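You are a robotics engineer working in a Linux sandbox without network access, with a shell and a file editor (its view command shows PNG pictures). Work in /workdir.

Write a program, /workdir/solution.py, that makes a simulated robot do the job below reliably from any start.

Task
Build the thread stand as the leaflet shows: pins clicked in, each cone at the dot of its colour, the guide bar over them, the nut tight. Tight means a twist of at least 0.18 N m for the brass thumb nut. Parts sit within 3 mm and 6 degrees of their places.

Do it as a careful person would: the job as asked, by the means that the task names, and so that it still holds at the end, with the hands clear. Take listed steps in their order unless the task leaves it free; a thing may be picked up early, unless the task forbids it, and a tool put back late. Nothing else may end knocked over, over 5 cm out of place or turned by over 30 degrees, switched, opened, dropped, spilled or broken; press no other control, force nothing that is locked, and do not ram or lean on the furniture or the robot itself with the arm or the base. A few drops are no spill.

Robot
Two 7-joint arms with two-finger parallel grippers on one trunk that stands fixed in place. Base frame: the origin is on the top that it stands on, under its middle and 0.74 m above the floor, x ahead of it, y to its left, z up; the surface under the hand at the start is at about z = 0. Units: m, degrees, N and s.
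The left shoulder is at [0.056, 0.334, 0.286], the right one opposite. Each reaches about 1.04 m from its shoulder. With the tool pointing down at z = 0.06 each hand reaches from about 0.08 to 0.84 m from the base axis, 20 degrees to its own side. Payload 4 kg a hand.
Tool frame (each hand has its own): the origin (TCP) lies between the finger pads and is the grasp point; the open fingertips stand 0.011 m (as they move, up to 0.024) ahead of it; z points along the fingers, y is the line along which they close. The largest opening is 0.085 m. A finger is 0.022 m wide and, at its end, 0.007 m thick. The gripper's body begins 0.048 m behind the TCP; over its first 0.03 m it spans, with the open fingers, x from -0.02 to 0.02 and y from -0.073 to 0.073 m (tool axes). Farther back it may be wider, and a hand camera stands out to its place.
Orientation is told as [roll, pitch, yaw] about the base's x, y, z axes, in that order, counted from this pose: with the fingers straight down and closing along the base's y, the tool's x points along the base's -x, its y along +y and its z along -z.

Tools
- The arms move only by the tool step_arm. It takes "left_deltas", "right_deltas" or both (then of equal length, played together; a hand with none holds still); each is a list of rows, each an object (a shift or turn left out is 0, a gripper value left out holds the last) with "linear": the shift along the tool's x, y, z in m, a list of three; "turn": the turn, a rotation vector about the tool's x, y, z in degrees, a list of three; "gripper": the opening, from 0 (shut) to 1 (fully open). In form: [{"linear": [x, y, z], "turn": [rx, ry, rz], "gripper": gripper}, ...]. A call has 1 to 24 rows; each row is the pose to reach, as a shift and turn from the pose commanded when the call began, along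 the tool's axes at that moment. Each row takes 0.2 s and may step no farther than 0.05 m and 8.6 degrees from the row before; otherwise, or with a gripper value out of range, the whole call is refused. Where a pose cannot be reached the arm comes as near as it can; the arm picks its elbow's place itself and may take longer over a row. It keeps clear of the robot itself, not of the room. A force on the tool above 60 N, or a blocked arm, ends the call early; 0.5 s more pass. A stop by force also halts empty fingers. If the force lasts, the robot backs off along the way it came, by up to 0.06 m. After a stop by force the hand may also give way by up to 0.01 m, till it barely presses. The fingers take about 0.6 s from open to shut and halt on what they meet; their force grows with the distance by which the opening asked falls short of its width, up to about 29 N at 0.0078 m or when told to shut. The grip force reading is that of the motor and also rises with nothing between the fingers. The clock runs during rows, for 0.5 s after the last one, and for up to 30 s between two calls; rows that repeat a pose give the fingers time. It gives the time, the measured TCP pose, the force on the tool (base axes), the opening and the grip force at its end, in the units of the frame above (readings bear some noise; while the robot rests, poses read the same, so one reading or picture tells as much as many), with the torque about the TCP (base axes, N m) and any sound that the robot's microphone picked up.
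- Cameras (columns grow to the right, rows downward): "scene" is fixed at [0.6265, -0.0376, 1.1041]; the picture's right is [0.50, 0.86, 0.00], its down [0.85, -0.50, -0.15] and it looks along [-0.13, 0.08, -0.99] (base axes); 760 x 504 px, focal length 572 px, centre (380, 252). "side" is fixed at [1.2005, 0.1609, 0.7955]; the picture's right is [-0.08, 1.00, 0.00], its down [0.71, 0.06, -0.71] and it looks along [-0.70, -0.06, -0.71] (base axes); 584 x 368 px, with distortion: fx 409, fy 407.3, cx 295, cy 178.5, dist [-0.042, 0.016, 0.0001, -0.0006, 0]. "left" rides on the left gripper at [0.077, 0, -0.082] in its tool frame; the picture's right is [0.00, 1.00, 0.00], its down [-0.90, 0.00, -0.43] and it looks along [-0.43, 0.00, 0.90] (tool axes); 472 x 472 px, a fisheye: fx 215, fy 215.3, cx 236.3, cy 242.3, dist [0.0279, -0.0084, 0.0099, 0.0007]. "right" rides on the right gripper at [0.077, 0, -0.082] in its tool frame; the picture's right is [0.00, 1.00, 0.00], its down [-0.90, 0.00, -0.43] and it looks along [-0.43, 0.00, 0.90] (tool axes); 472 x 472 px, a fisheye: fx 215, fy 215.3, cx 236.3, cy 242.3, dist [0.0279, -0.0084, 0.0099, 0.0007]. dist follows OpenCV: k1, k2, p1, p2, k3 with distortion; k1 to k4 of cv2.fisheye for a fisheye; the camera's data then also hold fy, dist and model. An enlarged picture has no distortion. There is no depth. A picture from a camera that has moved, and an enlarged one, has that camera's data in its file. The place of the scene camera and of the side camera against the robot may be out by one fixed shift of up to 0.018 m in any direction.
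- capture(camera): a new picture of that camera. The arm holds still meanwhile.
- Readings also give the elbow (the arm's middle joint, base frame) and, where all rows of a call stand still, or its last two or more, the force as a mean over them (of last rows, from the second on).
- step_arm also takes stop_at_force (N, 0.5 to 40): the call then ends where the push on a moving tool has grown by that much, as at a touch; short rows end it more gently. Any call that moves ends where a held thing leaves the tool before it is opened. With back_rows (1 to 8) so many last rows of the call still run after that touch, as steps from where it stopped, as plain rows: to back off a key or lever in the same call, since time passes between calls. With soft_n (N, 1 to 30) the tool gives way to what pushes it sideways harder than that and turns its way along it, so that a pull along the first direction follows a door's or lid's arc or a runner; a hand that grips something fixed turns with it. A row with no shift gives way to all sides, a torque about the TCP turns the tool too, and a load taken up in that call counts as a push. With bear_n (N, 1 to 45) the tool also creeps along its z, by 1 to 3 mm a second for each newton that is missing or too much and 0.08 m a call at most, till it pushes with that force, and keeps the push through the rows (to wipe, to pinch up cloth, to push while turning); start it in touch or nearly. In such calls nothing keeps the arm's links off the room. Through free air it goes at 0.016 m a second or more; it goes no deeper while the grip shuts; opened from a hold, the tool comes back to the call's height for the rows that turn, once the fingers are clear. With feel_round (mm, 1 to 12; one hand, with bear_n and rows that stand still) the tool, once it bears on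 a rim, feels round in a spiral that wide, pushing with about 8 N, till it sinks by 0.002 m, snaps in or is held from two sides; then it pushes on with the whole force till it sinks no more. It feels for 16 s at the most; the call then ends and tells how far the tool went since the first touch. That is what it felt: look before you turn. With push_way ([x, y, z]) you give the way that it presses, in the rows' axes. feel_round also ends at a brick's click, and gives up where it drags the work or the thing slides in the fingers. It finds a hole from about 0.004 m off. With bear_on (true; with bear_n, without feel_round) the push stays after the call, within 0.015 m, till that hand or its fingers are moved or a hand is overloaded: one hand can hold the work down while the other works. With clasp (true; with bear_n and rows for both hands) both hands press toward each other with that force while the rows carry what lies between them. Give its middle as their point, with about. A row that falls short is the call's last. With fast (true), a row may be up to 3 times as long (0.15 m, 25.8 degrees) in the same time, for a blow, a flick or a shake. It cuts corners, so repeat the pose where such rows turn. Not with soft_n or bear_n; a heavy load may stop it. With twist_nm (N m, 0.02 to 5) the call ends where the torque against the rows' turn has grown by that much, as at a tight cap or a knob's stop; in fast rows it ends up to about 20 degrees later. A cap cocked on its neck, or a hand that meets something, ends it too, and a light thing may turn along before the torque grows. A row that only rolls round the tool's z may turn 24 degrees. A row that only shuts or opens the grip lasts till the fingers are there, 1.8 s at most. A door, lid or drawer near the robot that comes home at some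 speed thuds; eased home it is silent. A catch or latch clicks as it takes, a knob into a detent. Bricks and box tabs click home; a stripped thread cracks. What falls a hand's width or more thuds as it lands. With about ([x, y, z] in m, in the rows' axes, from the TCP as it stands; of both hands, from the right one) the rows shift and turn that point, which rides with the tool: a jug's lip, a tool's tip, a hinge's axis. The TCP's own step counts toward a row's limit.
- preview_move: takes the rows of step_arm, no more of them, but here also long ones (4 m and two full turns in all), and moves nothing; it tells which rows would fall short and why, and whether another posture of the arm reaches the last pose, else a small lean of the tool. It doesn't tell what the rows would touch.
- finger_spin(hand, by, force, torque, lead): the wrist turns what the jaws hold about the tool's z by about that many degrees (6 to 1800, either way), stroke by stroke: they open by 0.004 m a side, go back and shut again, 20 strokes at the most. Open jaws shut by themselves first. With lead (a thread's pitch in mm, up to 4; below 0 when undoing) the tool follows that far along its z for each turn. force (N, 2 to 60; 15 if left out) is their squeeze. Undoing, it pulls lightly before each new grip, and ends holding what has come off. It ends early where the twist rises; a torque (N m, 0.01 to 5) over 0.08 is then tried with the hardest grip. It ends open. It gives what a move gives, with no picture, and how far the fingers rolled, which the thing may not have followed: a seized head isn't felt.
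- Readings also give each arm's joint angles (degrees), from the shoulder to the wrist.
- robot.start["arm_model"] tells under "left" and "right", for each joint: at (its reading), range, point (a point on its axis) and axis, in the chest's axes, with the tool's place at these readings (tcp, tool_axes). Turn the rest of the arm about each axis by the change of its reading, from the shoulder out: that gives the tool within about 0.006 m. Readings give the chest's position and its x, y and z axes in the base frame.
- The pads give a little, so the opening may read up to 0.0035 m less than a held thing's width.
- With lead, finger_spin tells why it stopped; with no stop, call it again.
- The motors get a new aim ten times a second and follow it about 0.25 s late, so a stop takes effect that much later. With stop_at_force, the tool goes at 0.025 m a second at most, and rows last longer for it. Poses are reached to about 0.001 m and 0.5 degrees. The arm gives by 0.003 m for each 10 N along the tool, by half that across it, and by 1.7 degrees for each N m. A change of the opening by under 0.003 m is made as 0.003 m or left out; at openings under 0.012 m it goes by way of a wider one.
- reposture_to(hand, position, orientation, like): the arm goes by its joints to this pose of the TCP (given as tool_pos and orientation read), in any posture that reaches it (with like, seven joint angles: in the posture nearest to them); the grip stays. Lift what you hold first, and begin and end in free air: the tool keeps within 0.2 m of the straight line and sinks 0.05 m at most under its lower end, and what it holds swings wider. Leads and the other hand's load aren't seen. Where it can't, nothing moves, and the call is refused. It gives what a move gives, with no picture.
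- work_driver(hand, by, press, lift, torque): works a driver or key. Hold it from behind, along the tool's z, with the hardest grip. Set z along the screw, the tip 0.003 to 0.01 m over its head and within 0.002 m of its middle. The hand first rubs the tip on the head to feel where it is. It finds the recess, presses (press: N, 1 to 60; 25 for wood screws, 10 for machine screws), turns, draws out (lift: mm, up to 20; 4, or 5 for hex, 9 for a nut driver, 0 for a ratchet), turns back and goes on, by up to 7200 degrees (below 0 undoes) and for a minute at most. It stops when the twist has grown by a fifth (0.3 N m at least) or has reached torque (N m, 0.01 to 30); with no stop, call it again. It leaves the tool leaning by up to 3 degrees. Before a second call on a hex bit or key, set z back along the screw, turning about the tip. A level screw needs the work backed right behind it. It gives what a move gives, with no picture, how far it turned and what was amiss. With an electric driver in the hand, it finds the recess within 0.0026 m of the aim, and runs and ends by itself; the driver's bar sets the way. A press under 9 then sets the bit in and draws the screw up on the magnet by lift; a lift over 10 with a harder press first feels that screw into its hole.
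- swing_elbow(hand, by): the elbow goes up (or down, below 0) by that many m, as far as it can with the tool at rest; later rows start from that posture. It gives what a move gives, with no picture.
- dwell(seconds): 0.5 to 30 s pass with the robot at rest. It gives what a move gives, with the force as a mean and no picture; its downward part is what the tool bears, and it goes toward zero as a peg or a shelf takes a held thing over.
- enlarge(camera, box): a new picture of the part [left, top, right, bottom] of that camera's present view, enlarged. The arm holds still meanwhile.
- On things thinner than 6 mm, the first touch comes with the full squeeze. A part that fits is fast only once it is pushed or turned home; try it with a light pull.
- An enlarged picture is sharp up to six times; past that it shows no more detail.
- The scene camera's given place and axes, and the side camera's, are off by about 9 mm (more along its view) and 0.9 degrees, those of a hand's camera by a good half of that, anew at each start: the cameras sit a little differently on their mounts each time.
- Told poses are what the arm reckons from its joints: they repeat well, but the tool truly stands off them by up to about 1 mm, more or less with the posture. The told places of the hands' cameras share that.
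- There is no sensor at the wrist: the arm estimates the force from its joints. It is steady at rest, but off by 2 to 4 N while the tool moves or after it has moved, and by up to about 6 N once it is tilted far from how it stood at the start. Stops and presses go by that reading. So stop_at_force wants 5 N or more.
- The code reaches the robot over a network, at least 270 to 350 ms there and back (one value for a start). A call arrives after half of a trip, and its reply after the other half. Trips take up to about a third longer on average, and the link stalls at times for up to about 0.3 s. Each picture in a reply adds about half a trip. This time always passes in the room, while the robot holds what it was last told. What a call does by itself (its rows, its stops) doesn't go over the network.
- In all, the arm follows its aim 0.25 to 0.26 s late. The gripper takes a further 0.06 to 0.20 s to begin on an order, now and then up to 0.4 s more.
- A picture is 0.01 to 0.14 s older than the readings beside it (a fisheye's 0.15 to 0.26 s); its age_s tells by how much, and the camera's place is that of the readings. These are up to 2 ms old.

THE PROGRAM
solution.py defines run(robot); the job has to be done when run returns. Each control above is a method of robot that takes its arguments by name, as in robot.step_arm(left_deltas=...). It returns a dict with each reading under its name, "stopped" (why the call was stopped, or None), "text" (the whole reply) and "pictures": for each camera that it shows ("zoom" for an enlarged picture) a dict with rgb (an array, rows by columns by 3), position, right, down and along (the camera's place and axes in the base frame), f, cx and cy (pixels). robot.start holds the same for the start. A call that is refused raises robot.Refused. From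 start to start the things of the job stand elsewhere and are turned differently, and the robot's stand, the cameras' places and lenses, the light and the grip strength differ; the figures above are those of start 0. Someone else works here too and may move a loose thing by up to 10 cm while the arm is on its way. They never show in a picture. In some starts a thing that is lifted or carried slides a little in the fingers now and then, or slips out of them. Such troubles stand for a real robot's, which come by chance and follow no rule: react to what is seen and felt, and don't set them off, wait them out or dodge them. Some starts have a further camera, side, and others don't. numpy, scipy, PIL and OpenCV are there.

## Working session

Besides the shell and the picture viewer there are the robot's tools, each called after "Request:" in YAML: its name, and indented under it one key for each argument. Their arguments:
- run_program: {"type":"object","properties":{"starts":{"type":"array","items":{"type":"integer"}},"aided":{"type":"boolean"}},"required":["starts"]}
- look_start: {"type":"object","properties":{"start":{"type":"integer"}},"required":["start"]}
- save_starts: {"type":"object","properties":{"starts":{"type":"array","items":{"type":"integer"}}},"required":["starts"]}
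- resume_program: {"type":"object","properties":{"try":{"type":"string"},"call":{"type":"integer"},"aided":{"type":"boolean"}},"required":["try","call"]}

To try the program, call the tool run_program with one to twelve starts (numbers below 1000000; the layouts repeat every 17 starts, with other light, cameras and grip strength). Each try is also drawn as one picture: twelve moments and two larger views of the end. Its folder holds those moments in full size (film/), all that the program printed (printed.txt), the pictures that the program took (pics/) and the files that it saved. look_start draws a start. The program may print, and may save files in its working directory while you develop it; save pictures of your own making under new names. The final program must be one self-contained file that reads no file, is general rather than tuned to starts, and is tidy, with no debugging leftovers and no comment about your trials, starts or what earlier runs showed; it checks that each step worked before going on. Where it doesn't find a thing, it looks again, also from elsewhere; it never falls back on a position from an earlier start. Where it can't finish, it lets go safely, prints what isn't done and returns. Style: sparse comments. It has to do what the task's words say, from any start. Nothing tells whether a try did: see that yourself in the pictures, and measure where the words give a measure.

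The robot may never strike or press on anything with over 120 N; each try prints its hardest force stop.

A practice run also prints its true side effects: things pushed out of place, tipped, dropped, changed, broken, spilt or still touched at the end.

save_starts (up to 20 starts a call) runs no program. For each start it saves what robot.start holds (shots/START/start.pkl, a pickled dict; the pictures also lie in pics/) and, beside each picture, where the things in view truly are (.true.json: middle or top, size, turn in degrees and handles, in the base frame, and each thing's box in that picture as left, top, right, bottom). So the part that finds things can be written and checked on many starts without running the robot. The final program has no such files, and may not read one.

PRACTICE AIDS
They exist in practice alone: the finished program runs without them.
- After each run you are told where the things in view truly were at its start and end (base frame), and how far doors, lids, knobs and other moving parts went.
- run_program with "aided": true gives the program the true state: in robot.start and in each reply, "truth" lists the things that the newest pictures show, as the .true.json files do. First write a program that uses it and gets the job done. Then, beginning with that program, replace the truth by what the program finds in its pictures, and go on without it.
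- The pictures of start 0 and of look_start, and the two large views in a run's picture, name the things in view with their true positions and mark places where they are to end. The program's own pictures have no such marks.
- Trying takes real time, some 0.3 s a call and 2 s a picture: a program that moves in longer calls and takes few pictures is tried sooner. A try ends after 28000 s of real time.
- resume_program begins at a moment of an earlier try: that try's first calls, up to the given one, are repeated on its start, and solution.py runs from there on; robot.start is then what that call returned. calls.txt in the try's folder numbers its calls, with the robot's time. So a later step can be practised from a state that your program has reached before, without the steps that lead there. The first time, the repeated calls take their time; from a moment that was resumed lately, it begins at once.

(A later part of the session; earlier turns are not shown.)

Request:
run_program:
  starts: [141,142,143,144,145,146,147,148,149,150,151,152]

```text
start 141: the program ran to its end; ended at 1118 s after 446 calls; force stops 0; side effects: none; picture: runs/058_start141/film.png
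truly, at the start (base frame, m): thread stand base middle [0.352, 0.125, 0.024], turned 179.0 degrees; cone holder middle [0.641, 0.151, 0.025], turned -83.0 degrees; red thread cone middle [0.687, 0.362, 0.053], turned 43.0 degrees; cone holder middle [0.84, 0.355, 0.025], turned -76.0 degrees; yellow thread cone middle [0.503, 0.402, 0.053], turned -136.0 degrees; cone holder middle [0.582, 0.039, 0.025], turned -109.0 degrees; blue thread cone middle [0.495, 0.269, 0.053], turned 24.0 degrees; square mast middle [0.438, -0.101, 0.127], turned 41.0 degrees; thread guide bar middle [0.107, -0.056, 0.019], turned 47.0 degrees; spool pin middle [0.327, -0.197, 0.051], turned 41.0 degrees; spool pin middle [0.363, -0.166, 0.051], turned 41.0 degrees; spool pin middle [0.398, -0.135, 0.051], turned 41.0 degrees; brass thumb nut middle [0.469, -0.038, 0.008], turned -81.0 degrees; pin block middle [0.384, -0.148, 0.013], turned 41.0 degrees; thread stand leaflet middle [0.308, 0.478, 0.133], turned 45.0 degrees; black thread cone middle [0.612, 0.279, 0.053], turned 45.0 degrees
truly, at the end (base frame, m): thread stand base middle [0.352, 0.125, 0.024], turned 179.0 degrees; cone holder middle [0.353, 0.143, 0.045], turned -22.0 degrees; red thread cone middle [0.431, 0.143, 0.078], turned 47.0 degrees; cone holder middle [0.275, 0.144, 0.045], turned 46.0 degrees; yellow thread cone middle [0.353, 0.142, 0.078], turned -85.0 degrees; cone holder middle [0.431, 0.143, 0.045], turned -84.0 degrees; blue thread cone middle [0.276, 0.144, 0.078], turned -179.0 degrees; square mast middle [0.352, 0.079, 0.143], turned -92.0 degrees; thread guide bar middle [0.353, 0.108, 0.25], turned 177.0 degrees; spool pin middle [0.431, 0.143, 0.051], turned 63.0 degrees; spool pin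 middle [0.353, 0.144, 0.051], turned 53.0 degrees; spool pin middle [0.275, 0.144, 0.051], turned 134.0 degrees; brass thumb nut middle [0.352, 0.079, 0.262], turned 140.0 degrees; thread stand leaflet middle [0.312, 0.476, 0.133], turned 46.0 degrees
Trouble with the red cone: the red cone jammed.
Trouble with the yellow cone: the yellow cone slipped out of the fingers.
Trouble with the yellow cone: the fingers did not close on the yellow cone.

start 142: the program ran to its end; ended at 2155 s after 633 calls; force stops 0; side effects: stand cone red on the floor; picture: runs/058_start142/film.png
truly, at the start (base frame, m): thread stand base middle [0.485, 0.149, 0.024], turned 129.0 degrees; cone holder middle [0.671, 0.247, 0.025], turned -25.0 degrees; red thread cone middle [0.777, 0.444, 0.053], turned 160.0 degrees; cone holder middle [0.618, 0.493, 0.025], turned 4.0 degrees; yellow thread cone middle [0.487, 0.403, 0.053], turned 73.0 degrees; cone holder middle [0.83, 0.332, 0.025], turned 12.0 degrees; blue thread cone middle [0.563, 0.267, 0.053], turned 61.0 degrees; square mast middle [0.356, -0.091, 0.127], turned 37.0 degrees; thread guide bar middle [0.259, 0.071, 0.019], turned 65.0 degrees; spool pin middle [0.239, -0.18, 0.051], turned 37.0 degrees; spool pin middle [0.276, -0.151, 0.051], turned 37.0 degrees; spool pin middle [0.314, -0.123, 0.051], turned 37.0 degrees; brass thumb nut middle [0.442, -0.01, 0.008], turned -6.0 degrees; pin block middle [0.299, -0.134, 0.013], turned 37.0 degrees; thread stand leaflet middle [0.356, 0.523, 0.133], turned 47.0 degrees; black thread cone middle [0.612, 0.35, 0.053], turned 45.0 degrees
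truly, at the end (base frame, m): thread stand base middle [0.485, 0.149, 0.024], turned 129.0 degrees; cone holder middle [0.5, 0.161, 0.045], turned -109.0 degrees; red thread cone middle [0.768, -0.216, -0.717], turned 95.0 degrees; cone holder middle [0.451, 0.221, 0.045], turned -32.0 degrees; yellow thread cone middle [0.487, 0.403, 0.053], turned 73.0 degrees; cone holder middle [0.548, 0.1, 0.045], turned 42.0 degrees; blue thread cone middle [0.563, 0.267, 0.053], turned 61.0 degrees; square mast middle [0.356, -0.091, 0.127], turned 37.0 degrees; thread guide bar middle [0.259, 0.071, 0.019], turned 65.0 degrees; spool pin middle [0.547, 0.1, 0.051], turned -112.0 degrees; spool pin middle [0.5, 0.161, 0.051], turned -91.0 degrees; spool pin middle [0.451, 0.221, 0.051], turned -173.0 degrees; brass thumb nut middle [0.442, -0.01, 0.008], turned -6.0 degrees; thread stand leaflet middle [0.356, 0.523, 0.133], turned 47.0 degrees
Trouble with the cone holder: the cone holder slipped out of the fingers.
Trouble with the red cone: the red cone slipped out of the fingers.
Trouble with the red cone: the red cone is nowhere to be seen.
Trouble with the red cone: the red cone is nowhere to be seen.
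Trouble with the red cone: the red cone is nowhere to be seen.
Trouble with the red cone: the red cone is nowhere to be seen.
Trouble with the red cone: the red cone is nowhere to be seen.
Trouble with the red cone: the red cone is nowhere to be seen.
Trouble with the red cone: the red cone is nowhere to be seen.
Trouble with the red cone: the red cone is nowhere to be seen.
Trouble with the red cone: the red cone is nowhere to be seen.
Trouble with the red cone: the red cone is nowhere to be seen.
Trouble with the red cone: the red cone is nowhere to be seen.
Not finished: the red cone could not be fitted.
Not done: red cone, yellow cone, blue cone, mast, guide bar, nut

start 143: the program ran to its end; ended at 838 s after 314 calls; force stops 0; side effects: none; picture: runs/058_start143/film.png
truly, at the start (base frame, m): thread stand base middle [0.343, 0.129, 0.024], turned 142.0 degrees; cone holder middle [0.574, 0.17, 0.025], turned 13.0 degrees; red thread cone middle [0.571, 0.475, 0.053], turned 113.0 degrees; cone holder middle [0.701, 0.476, 0.025], turned 37.0 degrees; yellow thread cone middle [0.523, 0.374, 0.053], turned 121.0 degrees; cone holder middle [0.798, 0.333, 0.025], turned -32.0 degrees; blue thread cone middle [0.453, 0.239, 0.053], turned 72.0 degrees; square mast middle [0.334, -0.076, 0.127], turned 43.0 degrees; thread guide bar middle [0.195, -0.011, 0.019], turned 30.0 degrees; spool pin middle [0.226, -0.175, 0.051], turned 43.0 degrees; spool pin middle [0.26, -0.143, 0.051], turned 43.0 degrees; spool pin middle [0.295, -0.111, 0.051], turned 43.0 degrees; brass thumb nut middle [0.487, 0.041, 0.008], turned 46.0 degrees; black thread cone middle [0.612, 0.35, 0.053], turned 45.0 degrees; thread stand leaflet middle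 [0.304, 0.55, 0.133], turned 43.0 degrees; pin block middle [0.281, -0.124, 0.013], turned 43.0 degrees
truly, at the end (base frame, m): thread stand base middle [0.343, 0.129, 0.024], turned 142.0 degrees; cone holder middle [0.415, 0.095, 0.045], turned -22.0 degrees; red thread cone middle [0.416, 0.095, 0.078], turned 75.0 degrees; cone holder middle [0.354, 0.143, 0.045], turned -101.0 degrees; yellow thread cone middle [0.354, 0.143, 0.078], turned -177.0 degrees; cone holder middle [0.293, 0.192, 0.045], turned 51.0 degrees; blue thread cone middle [0.293, 0.192, 0.078], turned 134.0 degrees; square mast middle [0.314, 0.093, 0.143], turned -130.0 degrees; thread guide bar middle [0.333, 0.115, 0.25], turned 139.0 degrees; spool pin middle [0.415, 0.095, 0.052], turned 21.0 degrees; spool pin middle [0.354, 0.144, 0.051], turned -79.0 degrees; spool pin middle [0.293, 0.192, 0.051], turned -179.0 degrees; brass thumb nut middle [0.314, 0.093, 0.262], turned -131.0 degrees; thread stand leaflet middle [0.304, 0.55, 0.133], turned 43.0 degrees

start 144: the program ran to its end; ended at 819 s after 314 calls; force stops 0; side effects: none; picture: runs/058_start144/film.png
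truly, at the start (base frame, m): thread stand base middle [0.363, 0.103, 0.024], turned -45.0 degrees; cone holder middle [0.692, 0.162, 0.025], turned 7.0 degrees; red thread cone middle [0.72, 0.298, 0.053], turned 18.0 degrees; cone holder middle [0.39, 0.272, 0.025], turned 31.0 degrees; yellow thread cone middle [0.481, 0.219, 0.053], turned -100.0 degrees; cone holder middle [0.565, 0.375, 0.025], turned 65.0 degrees; blue thread cone middle [0.583, 0.147, 0.053], turned -139.0 degrees; square mast middle [0.372, -0.085, 0.127], turned 53.0 degrees; thread guide bar middle [0.148, -0.013, 0.019], turned 37.0 degrees; spool pin middle [0.284, -0.203, 0.051], turned 53.0 degrees; spool pin middle [0.312, -0.165, 0.051], turned 53.0 degrees; spool pin middle [0.34, -0.128, 0.051], turned 53.0 degrees; brass thumb nut middle [0.517, -0.015, 0.008], turned 26.0 degrees; black thread cone middle [0.612, 0.279, 0.053], turned 45.0 degrees; thread stand leaflet middle [0.368, 0.511, 0.133], turned 41.0 degrees; pin block middle [0.329, -0.143, 0.013], turned 53.0 degrees
truly, at the end (base frame, m): thread stand base middle [0.363, 0.103, 0.024], turned -45.0 degrees; cone holder middle [0.349, 0.089, 0.045], turned -37.0 degrees; red thread cone middle [0.295, 0.144, 0.078], turned 133.0 degrees; cone holder middle [0.295, 0.145, 0.045], turned 67.0 degrees; yellow thread cone middle [0.35, 0.089, 0.078], turned -26.0 degrees; cone holder middle [0.404, 0.034, 0.045], turned -80.0 degrees; blue thread cone middle [0.404, 0.034, 0.078], turned 95.0 degrees; square mast middle [0.396, 0.135, 0.143], turned 43.0 degrees; thread guide bar middle [0.373, 0.114, 0.25], turned -47.0 degrees; spool pin middle [0.295, 0.145, 0.051], turned -166.0 degrees; spool pin middle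 [0.35, 0.09, 0.051], turned -105.0 degrees; spool pin middle [0.404, 0.034, 0.051], turned 94.0 degrees; brass thumb nut middle [0.395, 0.134, 0.263], turned 24.0 degrees; thread stand leaflet middle [0.368, 0.511, 0.133], turned 41.0 degrees

start 145: the program ran to its end; ended at 819 s after 325 calls; force stops 0; side effects: none; picture: runs/058_start145/film.png
truly, at the start (base frame, m): thread stand base middle [0.398, 0.223, 0.024], turned -63.0 degrees; cone holder middle [0.545, 0.07, 0.025], turned -19.0 degrees; red thread cone middle [0.758, 0.435, 0.053], turned 50.0 degrees; cone holder middle [0.595, 0.156, 0.025], turned -8.0 degrees; yellow thread cone middle [0.585, 0.444, 0.053], turned 149.0 degrees; cone holder middle [0.781, 0.308, 0.025], turned -15.0 degrees; blue thread cone middle [0.555, 0.285, 0.053], turned -38.0 degrees; square mast middle [0.339, -0.048, 0.127], turned 37.0 degrees; thread guide bar middle [0.194, 0.079, 0.019], turned 53.0 degrees; spool pin middle [0.222, -0.136, 0.051], turned 37.0 degrees; spool pin middle [0.259, -0.108, 0.051], turned 37.0 degrees; spool pin middle [0.297, -0.08, 0.051], turned 37.0 degrees; brass thumb nut middle [0.51, -0.001, 0.008], turned -35.0 degrees; thread stand leaflet middle [0.36, 0.58, 0.133], turned 39.0 degrees; black thread cone middle [0.612, 0.35, 0.053], turned 45.0 degrees; pin block middle [0.282, -0.091, 0.013], turned 37.0 degrees
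truly, at the end (base frame, m): thread stand base middle [0.398, 0.223, 0.024], turned -63.0 degrees; cone holder middle [0.381, 0.215, 0.045], turned 138.0 degrees; red thread cone middle [0.345, 0.284, 0.078], turned -93.0 degrees; cone holder middle [0.345, 0.284, 0.045], turned -31.0 degrees; yellow thread cone middle [0.381, 0.214, 0.078], turned -174.0 degrees; cone holder middle [0.416, 0.145, 0.045], turned 53.0 degrees; blue thread cone middle [0.416, 0.145, 0.078], turned -161.0 degrees; square mast middle [0.438, 0.244, 0.143], turned 26.0 degrees; thread guide bar middle [0.411, 0.231, 0.25], turned -65.0 degrees; spool pin middle [0.346, 0.284, 0.051], turned 17.0 degrees; spool pin middle [0.381, 0.215, 0.051], turned 177.0 degrees; spool pin middle [0.416, 0.145, 0.051], turned 75.0 degrees; brass thumb nut middle [0.438, 0.243, 0.263], turned -38.0 degrees; thread stand leaflet middle [0.36, 0.58, 0.133], turned 39.0 degrees

start 146: the program ran to its end; ended at 838 s after 319 calls; force stops 0; side effects: none; picture: runs/058_start146/film.png
truly, at the start (base frame, m): thread stand base middle [0.374, 0.206, 0.024], turned 108.0 degrees; cone holder middle [0.687, 0.266, 0.025], turned -63.0 degrees; red thread cone middle [0.688, 0.479, 0.053], turned -152.0 degrees; cone holder middle [0.518, 0.05, 0.025], turned -36.0 degrees; yellow thread cone middle [0.529, 0.409, 0.053], turned -102.0 degrees; cone holder middle [0.789, 0.45, 0.025], turned -36.0 degrees; blue thread cone middle [0.602, 0.221, 0.053], turned 62.0 degrees; square mast middle [0.345, -0.056, 0.127], turned 63.0 degrees; thread guide bar middle [0.129, 0.11, 0.019], turned 58.0 degrees; spool pin middle [0.277, -0.187, 0.051], turned 63.0 degrees; spool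 pin middle [0.299, -0.145, 0.051], turned 63.0 degrees; spool pin middle [0.321, -0.103, 0.051], turned 63.0 degrees; brass thumb nut middle [0.444, 0.014, 0.008], turned 25.0 degrees; black thread cone middle [0.612, 0.35, 0.053], turned 45.0 degrees; pin block middle [0.312, -0.12, 0.013], turned 63.0 degrees; thread stand leaflet middle [0.339, 0.557, 0.133], turned 42.0 degrees
truly, at the end (base frame, m): thread stand base middle [0.374, 0.206, 0.024], turned 108.0 degrees; cone holder middle [0.417, 0.137, 0.045], turned 125.0 degrees; red thread cone middle [0.417, 0.138, 0.078], turned 76.0 degrees; cone holder middle [0.393, 0.212, 0.045], turned -48.0 degrees; yellow thread cone middle [0.393, 0.211, 0.078], turned 106.0 degrees; cone holder middle [0.368, 0.285, 0.045], turned 50.0 degrees; blue thread cone middle [0.368, 0.285, 0.078], turned 150.0 degrees; square mast middle [0.331, 0.191, 0.143], turned -162.0 degrees; thread guide bar middle [0.361, 0.2, 0.25], turned 107.0 degrees; spool pin middle [0.417, 0.138, 0.051], turned 49.0 degrees; spool pin middle [0.392, 0.212, 0.051], turned 49.0 degrees; spool pin middle [0.367, 0.286, 0.051], turned -151.0 degrees; brass thumb nut middle [0.332, 0.192, 0.263], turned -145.0 degrees; thread stand leaflet middle [0.339, 0.557, 0.133], turned 42.0 degrees

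start 147: the program ran to its end; ended at 1301 s after 534 calls; force stops 0; side effects: none; picture: runs/058_start147/film.png
truly, at the start (base frame, m): thread stand base middle [0.362, 0.141, 0.024], turned 41.0 degrees; cone holder middle [0.268, 0.24, 0.025], turned -13.0 degrees; red thread cone middle [0.564, 0.49, 0.053], turned -37.0 degrees; cone holder middle [0.489, 0.066, 0.025], turned 178.0 degrees; yellow thread cone middle [0.462, 0.419, 0.053], turned 4.0 degrees; cone holder middle [0.684, 0.402, 0.025], turned 114.0 degrees; blue thread cone middle [0.558, 0.214, 0.053], turned 13.0 degrees; square mast middle [0.302, -0.089, 0.127], turned 33.0 degrees; thread guide bar middle [0.116, -0.041, 0.019], turned 45.0 degrees; spool pin middle [0.178, -0.169, 0.051], turned 33.0 degrees; spool pin middle [0.218, -0.144, 0.051], turned 33.0 degrees; spool pin middle [0.257, -0.118, 0.051], turned 33.0 degrees; brass thumb nut middle [0.396, 0.013, 0.008], turned -126.0 degrees; black thread cone middle [0.541, 0.35, 0.053], turned 45.0 degrees; pin block middle [0.241, -0.128, 0.013], turned 33.0 degrees; thread stand leaflet middle [0.32, 0.548, 0.133], turned 47.0 degrees
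truly, at the end (base frame, m): thread stand base middle [0.362, 0.141, 0.024], turned 41.0 degrees; cone holder middle [0.316, 0.074, 0.045], turned -161.0 degrees; red thread cone middle [0.316, 0.075, 0.078], turned 24.0 degrees; cone holder middle [0.375, 0.127, 0.045], turned 139.0 degrees; yellow thread cone middle [0.374, 0.126, 0.078], turned 142.0 degrees; cone holder middle [0.433, 0.178, 0.045], turned -3.0 degrees; blue thread cone middle [0.432, 0.177, 0.078], turned 34.0 degrees; square mast middle [0.332, 0.174, 0.143], turned 131.0 degrees; thread guide bar middle [0.352, 0.151, 0.25], turned 40.0 degrees; spool pin middle [0.316, 0.075, 0.051], turned -69.0 degrees; spool pin middle [0.375, 0.126, 0.051], turned 173.0 degrees; spool pin middle [0.433, 0.178, 0.051], turned 161.0 degrees; brass thumb nut middle [0.333, 0.173, 0.263], turned -56.0 degrees; thread stand leaflet middle [0.32, 0.548, 0.133], turned 47.0 degrees
Trouble with the cone holder: the cone holder slipped out of the fingers.
Trouble with the cone holder: the cone holder did not go in.
Trouble with the cone holder: the cone holder did not go in.

start 148: the program ran to its end; ended at 956 s after 368 calls; force stops 0; side effects: none; picture: runs/058_start148/film.png
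truly, at the start (base frame, m): thread stand base middle [0.399, 0.164, 0.024], turned 52.0 degrees; cone holder middle [0.564, 0.107, 0.025], turned -21.0 degrees; red thread cone middle [0.743, 0.487, 0.053], turned -156.0 degrees; cone holder middle [0.275, 0.307, 0.025], turned -48.0 degrees; yellow thread cone middle [0.459, 0.412, 0.053], turned -69.0 degrees; cone holder middle [0.682, 0.28, 0.025], turned -18.0 degrees; blue thread cone middle [0.631, 0.162, 0.053], turned 129.0 degrees; square mast middle [0.339, -0.098, 0.127], turned 34.0 degrees; thread guide bar middle [0.164, 0.059, 0.019], turned 47.0 degrees; spool pin middle [0.217, -0.18, 0.051], turned 34.0 degrees; spool pin middle [0.256, -0.154, 0.051], turned 34.0 degrees; spool pin middle [0.295, -0.127, 0.051], turned 34.0 degrees; brass thumb nut middle [0.516, 0.016, 0.008], turned 66.0 degrees; black thread cone middle [0.612, 0.35, 0.053], turned 45.0 degrees; thread stand leaflet middle [0.319, 0.564, 0.133], turned 45.0 degrees; pin block middle [0.279, -0.138, 0.013], turned 34.0 degrees
truly, at the end (base frame, m): thread stand base middle [0.399, 0.164, 0.024], turned 52.0 degrees; cone holder middle [0.463, 0.214, 0.045], turned -109.0 degrees; red thread cone middle [0.368, 0.092, 0.078], turned -85.0 degrees; cone holder middle [0.367, 0.092, 0.045], turned -96.0 degrees; yellow thread cone middle [0.416, 0.153, 0.078], turned 82.0 degrees; cone holder middle [0.415, 0.153, 0.045], turned 134.0 degrees; blue thread cone middle [0.462, 0.214, 0.078], turned -179.0 degrees; square mast middle [0.363, 0.193, 0.143], turned 140.0 degrees; thread guide bar middle [0.387, 0.173, 0.25], turned 50.0 degrees; spool pin middle [0.366, 0.091, 0.052], turned -88.0 degrees; spool pin middle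 [0.414, 0.153, 0.051], turned -168.0 degrees; spool pin middle [0.463, 0.214, 0.051], turned 71.0 degrees; brass thumb nut middle [0.364, 0.192, 0.262], turned 160.0 degrees; thread stand leaflet middle [0.319, 0.564, 0.133], turned 45.0 degrees

start 149: the program ran to its end; ended at 940 s after 360 calls; force stops 0; side effects: none; picture: runs/058_start149/film.png
truly, at the start (base frame, m): thread stand base middle [0.411, 0.148, 0.024], turned 45.0 degrees; cone holder middle [0.274, 0.221, 0.025], turned -65.0 degrees; red thread cone middle [0.708, 0.53, 0.053], turned -59.0 degrees; cone holder middle [0.698, 0.409, 0.025], turned 146.0 degrees; yellow thread cone middle [0.488, 0.361, 0.053], turned -73.0 degrees; cone holder middle [0.682, 0.255, 0.025], turned -42.0 degrees; blue thread cone middle [0.56, 0.281, 0.053], turned -62.0 degrees; square mast middle [0.307, -0.067, 0.127], turned 61.0 degrees; thread guide bar middle [0.133, 0.125, 0.019], turned 13.0 degrees; spool pin middle [0.236, -0.195, 0.051], turned 61.0 degrees; spool pin middle [0.259, -0.154, 0.051], turned 61.0 degrees; spool pin middle [0.282, -0.113, 0.051], turned 61.0 degrees; brass thumb nut middle [0.519, 0.08, 0.008], turned -27.0 degrees; black thread cone middle [0.612, 0.35, 0.053], turned 45.0 degrees; thread stand leaflet middle [0.355, 0.541, 0.133], turned 50.0 degrees; pin block middle [0.273, -0.13, 0.013], turned 61.0 degrees
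truly, at the end (base frame, m): thread stand base middle [0.411, 0.148, 0.024], turned 45.0 degrees; cone holder middle [0.369, 0.079, 0.045], turned -102.0 degrees; red thread cone middle [0.37, 0.079, 0.078], turned 46.0 degrees; cone holder middle [0.48, 0.19, 0.045], turned 111.0 degrees; yellow thread cone middle [0.425, 0.134, 0.078], turned 72.0 degrees; cone holder middle [0.425, 0.135, 0.045], turned -156.0 degrees; blue thread cone middle [0.479, 0.189, 0.078], turned -17.0 degrees; square mast middle [0.378, 0.18, 0.143], turned 133.0 degrees; thread guide bar middle [0.399, 0.158, 0.25], turned 43.0 degrees; spool pin middle [0.369, 0.079, 0.051], turned -75.0 degrees; spool pin middle [0.424, 0.134, 0.051], turned -75.0 degrees; spool pin middle [0.479, 0.189, 0.051], turned 86.0 degrees; brass thumb nut middle [0.379, 0.18, 0.262], turned 81.0 degrees; thread stand leaflet middle [0.355, 0.541, 0.133], turned 50.0 degrees

start 150: the program ran to its end; ended at 837 s after 331 calls; force stops 0; side effects: none; picture: runs/058_start150/film.png
truly, at the start (base frame, m): thread stand base middle [0.335, 0.125, 0.024], turned -36.0 degrees; cone holder middle [0.369, 0.274, 0.025], turned 138.0 degrees; red thread cone middle [0.664, 0.448, 0.053], turned -11.0 degrees; cone holder middle [0.729, 0.261, 0.025], turned 141.0 degrees; yellow thread cone middle [0.529, 0.398, 0.053], turned 16.0 degrees; cone holder middle [0.784, 0.383, 0.025], turned 155.0 degrees; blue thread cone middle [0.52, 0.279, 0.053], turned 48.0 degrees; square mast middle [0.328, -0.068, 0.127], turned 60.0 degrees; thread guide bar middle [0.184, -0.042, 0.019], turned 43.0 degrees; spool pin middle [0.253, -0.195, 0.051], turned 60.0 degrees; spool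 pin middle [0.277, -0.154, 0.051], turned 60.0 degrees; spool pin middle [0.301, -0.114, 0.051], turned 60.0 degrees; brass thumb nut middle [0.449, -0.052, 0.008], turned 43.0 degrees; black thread cone middle [0.612, 0.35, 0.053], turned 45.0 degrees; pin block middle [0.291, -0.13, 0.013], turned 60.0 degrees; thread stand leaflet middle [0.339, 0.568, 0.133], turned 38.0 degrees
truly, at the end (base frame, m): thread stand base middle [0.335, 0.125, 0.024], turned -36.0 degrees; cone holder middle [0.261, 0.155, 0.045], turned 102.0 degrees; red thread cone middle [0.26, 0.156, 0.078], turned 92.0 degrees; cone holder middle [0.387, 0.063, 0.045], turned 105.0 degrees; yellow thread cone middle [0.324, 0.11, 0.078], turned 40.0 degrees; cone holder middle [0.324, 0.109, 0.045], turned -119.0 degrees; blue thread cone middle [0.386, 0.063, 0.078], turned 12.0 degrees; square mast middle [0.362, 0.162, 0.143], turned 54.0 degrees; thread guide bar middle [0.343, 0.138, 0.25], turned -39.0 degrees; spool pin middle [0.261, 0.155, 0.052], turned 64.0 degrees; spool pin middle [0.324, 0.11, 0.051], turned 104.0 degrees; spool pin middle [0.387, 0.064, 0.052], turned 63.0 degrees; brass thumb nut middle [0.362, 0.162, 0.262], turned 41.0 degrees; thread stand leaflet middle [0.339, 0.568, 0.133], turned 38.0 degrees

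start 151: the program ran to its end; ended at 855 s after 321 calls; force stops 0; side effects: none; picture: runs/058_start151/film.png
truly, at the start (base frame, m): thread stand base middle [0.384, 0.2, 0.024], turned -72.0 degrees; cone holder middle [0.465, 0.008, 0.025], turned 119.0 degrees; red thread cone middle [0.724, 0.428, 0.053], turned -23.0 degrees; cone holder middle [0.788, 0.328, 0.025], turned -106.0 degrees; yellow thread cone middle [0.439, 0.384, 0.053], turned 171.0 degrees; cone holder middle [0.609, 0.463, 0.025], turned -40.0 degrees; blue thread cone middle [0.581, 0.239, 0.053], turned 21.0 degrees; square mast middle [0.381, -0.069, 0.127], turned 55.0 degrees; thread guide bar middle [0.191, -0.032, 0.019], turned 65.0 degrees; spool pin middle [0.296, -0.188, 0.051], turned 55.0 degrees; spool pin middle [0.323, -0.15, 0.051], turned 55.0 degrees; spool pin middle [0.351, -0.112, 0.051], turned 55.0 degrees; brass thumb nut middle [0.566, 0.072, 0.008], turned 141.0 degrees; black thread cone middle [0.612, 0.35, 0.053], turned 45.0 degrees; pin block middle [0.34, -0.127, 0.013], turned 55.0 degrees; thread stand leaflet middle [0.287, 0.509, 0.133], turned 40.0 degrees
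truly, at the end (base frame, m): thread stand base middle [0.384, 0.2, 0.024], turned -72.0 degrees; cone holder middle [0.342, 0.268, 0.045], turned 31.0 degrees; red thread cone middle [0.342, 0.269, 0.078], turned 88.0 degrees; cone holder middle [0.365, 0.194, 0.045], turned -1.0 degrees; yellow thread cone middle [0.365, 0.194, 0.078], turned 178.0 degrees; cone holder middle [0.389, 0.12, 0.045], turned 162.0 degrees; blue thread cone middle [0.389, 0.121, 0.078], turned -91.0 degrees; square mast middle [0.427, 0.214, 0.143], turned 18.0 degrees; thread guide bar middle [0.398, 0.206, 0.25], turned -74.0 degrees; spool pin middle [0.342, 0.268, 0.052], turned 28.0 degrees; spool pin middle [0.365, 0.194, 0.051], turned 68.0 degrees; spool pin middle [0.389, 0.12, 0.051], turned 47.0 degrees; brass thumb nut middle [0.427, 0.214, 0.262], turned 133.0 degrees; thread stand leaflet middle [0.287, 0.509, 0.133], turned 40.0 degrees

start 152: the program ran to its end; ended at 858 s after 344 calls; force stops 0; side effects: none; picture: runs/058_start152/film.png
truly, at the start (base frame, m): thread stand base middle [0.519, 0.063, 0.024], turned 132.0 degrees; cone holder middle [0.748, 0.2, 0.025], turned -109.0 degrees; red thread cone middle [0.597, 0.427, 0.053], turned -180.0 degrees; cone holder middle [0.786, 0.361, 0.025], turned -128.0 degrees; yellow thread cone middle [0.554, 0.34, 0.053], turned -49.0 degrees; cone holder middle [0.428, 0.317, 0.025], turned -174.0 degrees; blue thread cone middle [0.612, 0.244, 0.053], turned -138.0 degrees; square mast middle [0.377, -0.101, 0.127], turned 32.0 degrees; thread guide bar middle [0.237, 0.053, 0.019], turned 38.0 degrees; spool pin middle [0.252, -0.178, 0.051], turned 32.0 degrees; spool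 pin middle [0.292, -0.154, 0.051], turned 32.0 degrees; spool pin middle [0.332, -0.129, 0.051], turned 32.0 degrees; brass thumb nut middle [0.489, -0.063, 0.008], turned 98.0 degrees; black thread cone middle [0.647, 0.315, 0.053], turned 45.0 degrees; thread stand leaflet middle [0.387, 0.535, 0.133], turned 53.0 degrees; pin block middle [0.316, -0.139, 0.013], turned 32.0 degrees
truly, at the end (base frame, m): thread stand base middle [0.519, 0.063, 0.024], turned 132.0 degrees; cone holder middle [0.586, 0.017, 0.045], turned -16.0 degrees; red thread cone middle [0.585, 0.018, 0.078], turned 132.0 degrees; cone holder middle [0.482, 0.134, 0.045], turned 125.0 degrees; yellow thread cone middle [0.533, 0.076, 0.078], turned 123.0 degrees; cone holder middle [0.534, 0.076, 0.045], turned -164.0 degrees; blue thread cone middle [0.482, 0.134, 0.078], turned -26.0 degrees; square mast middle [0.485, 0.033, 0.143], turned -138.0 degrees; thread guide bar middle [0.508, 0.052, 0.25], turned 131.0 degrees; spool pin middle [0.586, 0.018, 0.051], turned -128.0 degrees; spool pin middle [0.534, 0.076, 0.051], turned -88.0 degrees; spool pin middle [0.482, 0.134, 0.051], turned -129.0 degrees; brass thumb nut middle [0.485, 0.033, 0.262], turned -76.0 degrees; thread stand leaflet middle [0.387, 0.535, 0.133], turned 53.0 degrees
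```

```bash
cd /workdir && md5sum solution.py tmp/solution_058.py && python3 -c "import ast;ast.parse(open('solution.py').read());print('parses')" && grep -nE "open\(|truth|pickle|imwrite|np\.(load|save)|print\(" solution.py; echo ---; for s in 141 142 143 144 145 146 147 148 149 150 151 152; do echo "== $s"; tail -n 8 runs/058_start$s/printed.txt; done; ls runs/058_start142
```

```text
4e9b316920757da6f1081c3fffc4f1a0  solution.py
4e9b316920757da6f1081c3fffc4f1a0  tmp/solution_058.py
parses
1973:                print(f"Trouble with the {step}: {trouble}.")
2044:        print(f"Not finished: {trouble}.")
2045:        print("Not done:", ", ".join(map(str, job.steps)) or ("setting the mast upright" if job.done else "all steps"))
---
== 141
Trouble with the red cone: the red cone jammed.
Trouble with the yellow cone: the yellow cone slipped out of the fingers.
Trouble with the yellow cone: the fingers did not close on the yellow cone.
== 142
Trouble with the red cone: the red cone is nowhere to be seen.
Trouble with the red cone: the red cone is nowhere to be seen.
Trouble with the red cone: the red cone is nowhere to be seen.
Trouble with the red cone: the red cone is nowhere to be seen.
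Trouble with the red cone: the red cone is nowhere to be seen.
Trouble with the red cone: the red cone is nowhere to be seen.
Not finished: the red cone could not be fitted.
Not done: red cone, yellow cone, blue cone, mast, guide bar, nut
== 143
== 144
== 145
== 146
== 147
Trouble with the cone holder: the cone holder slipped out of the fingers.
Trouble with the cone holder: the cone holder did not go in.
Trouble with the cone holder: the cone holder did not go in.
== 148
== 149
== 150
== 151
== 152
calls.txt
film
film.png
pics
printed.txt
solution.py
```

View /workdir/runs/058_start142/film.png

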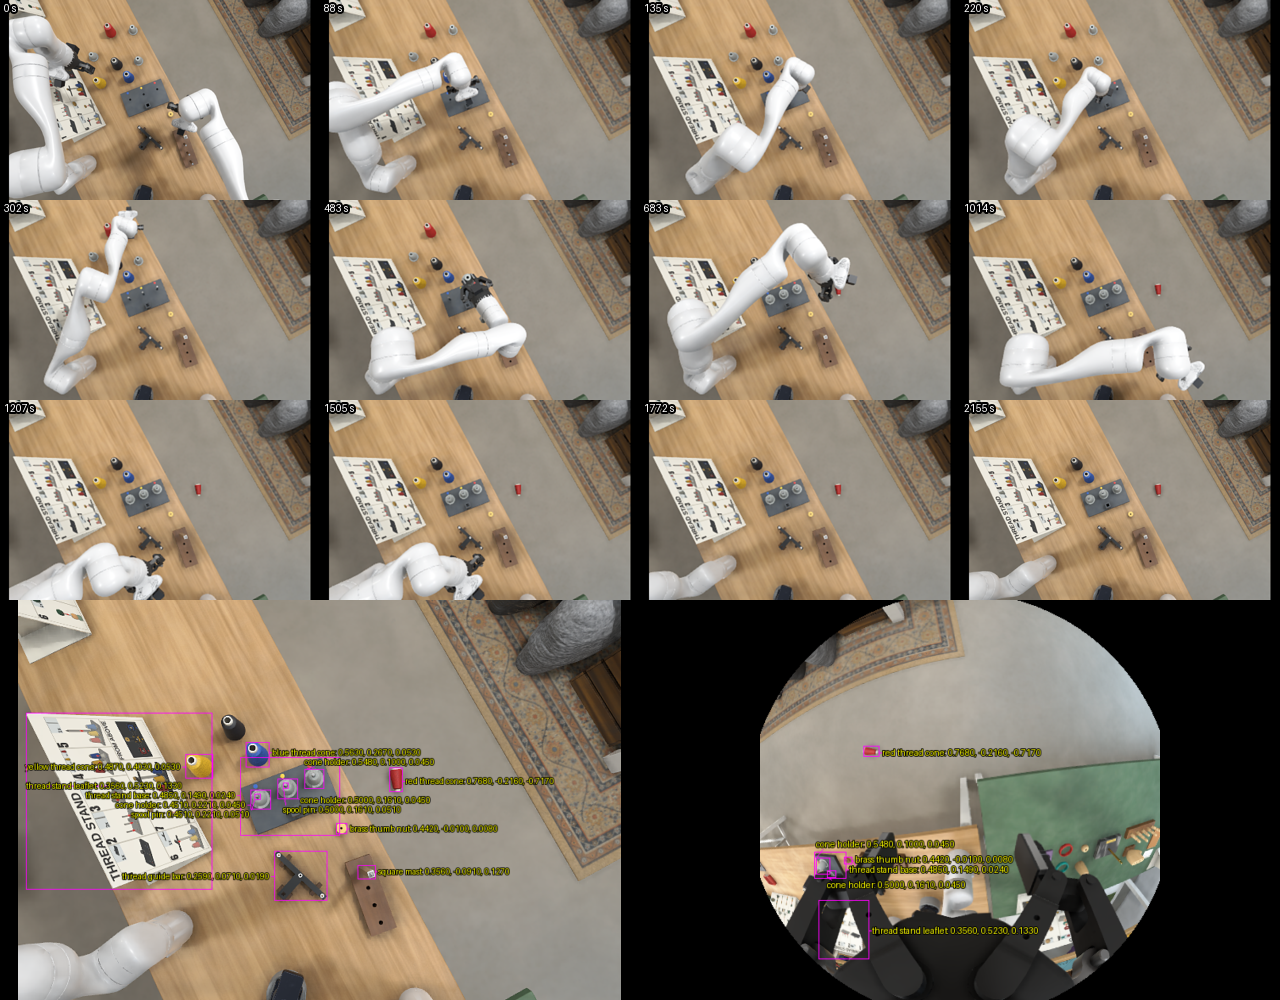

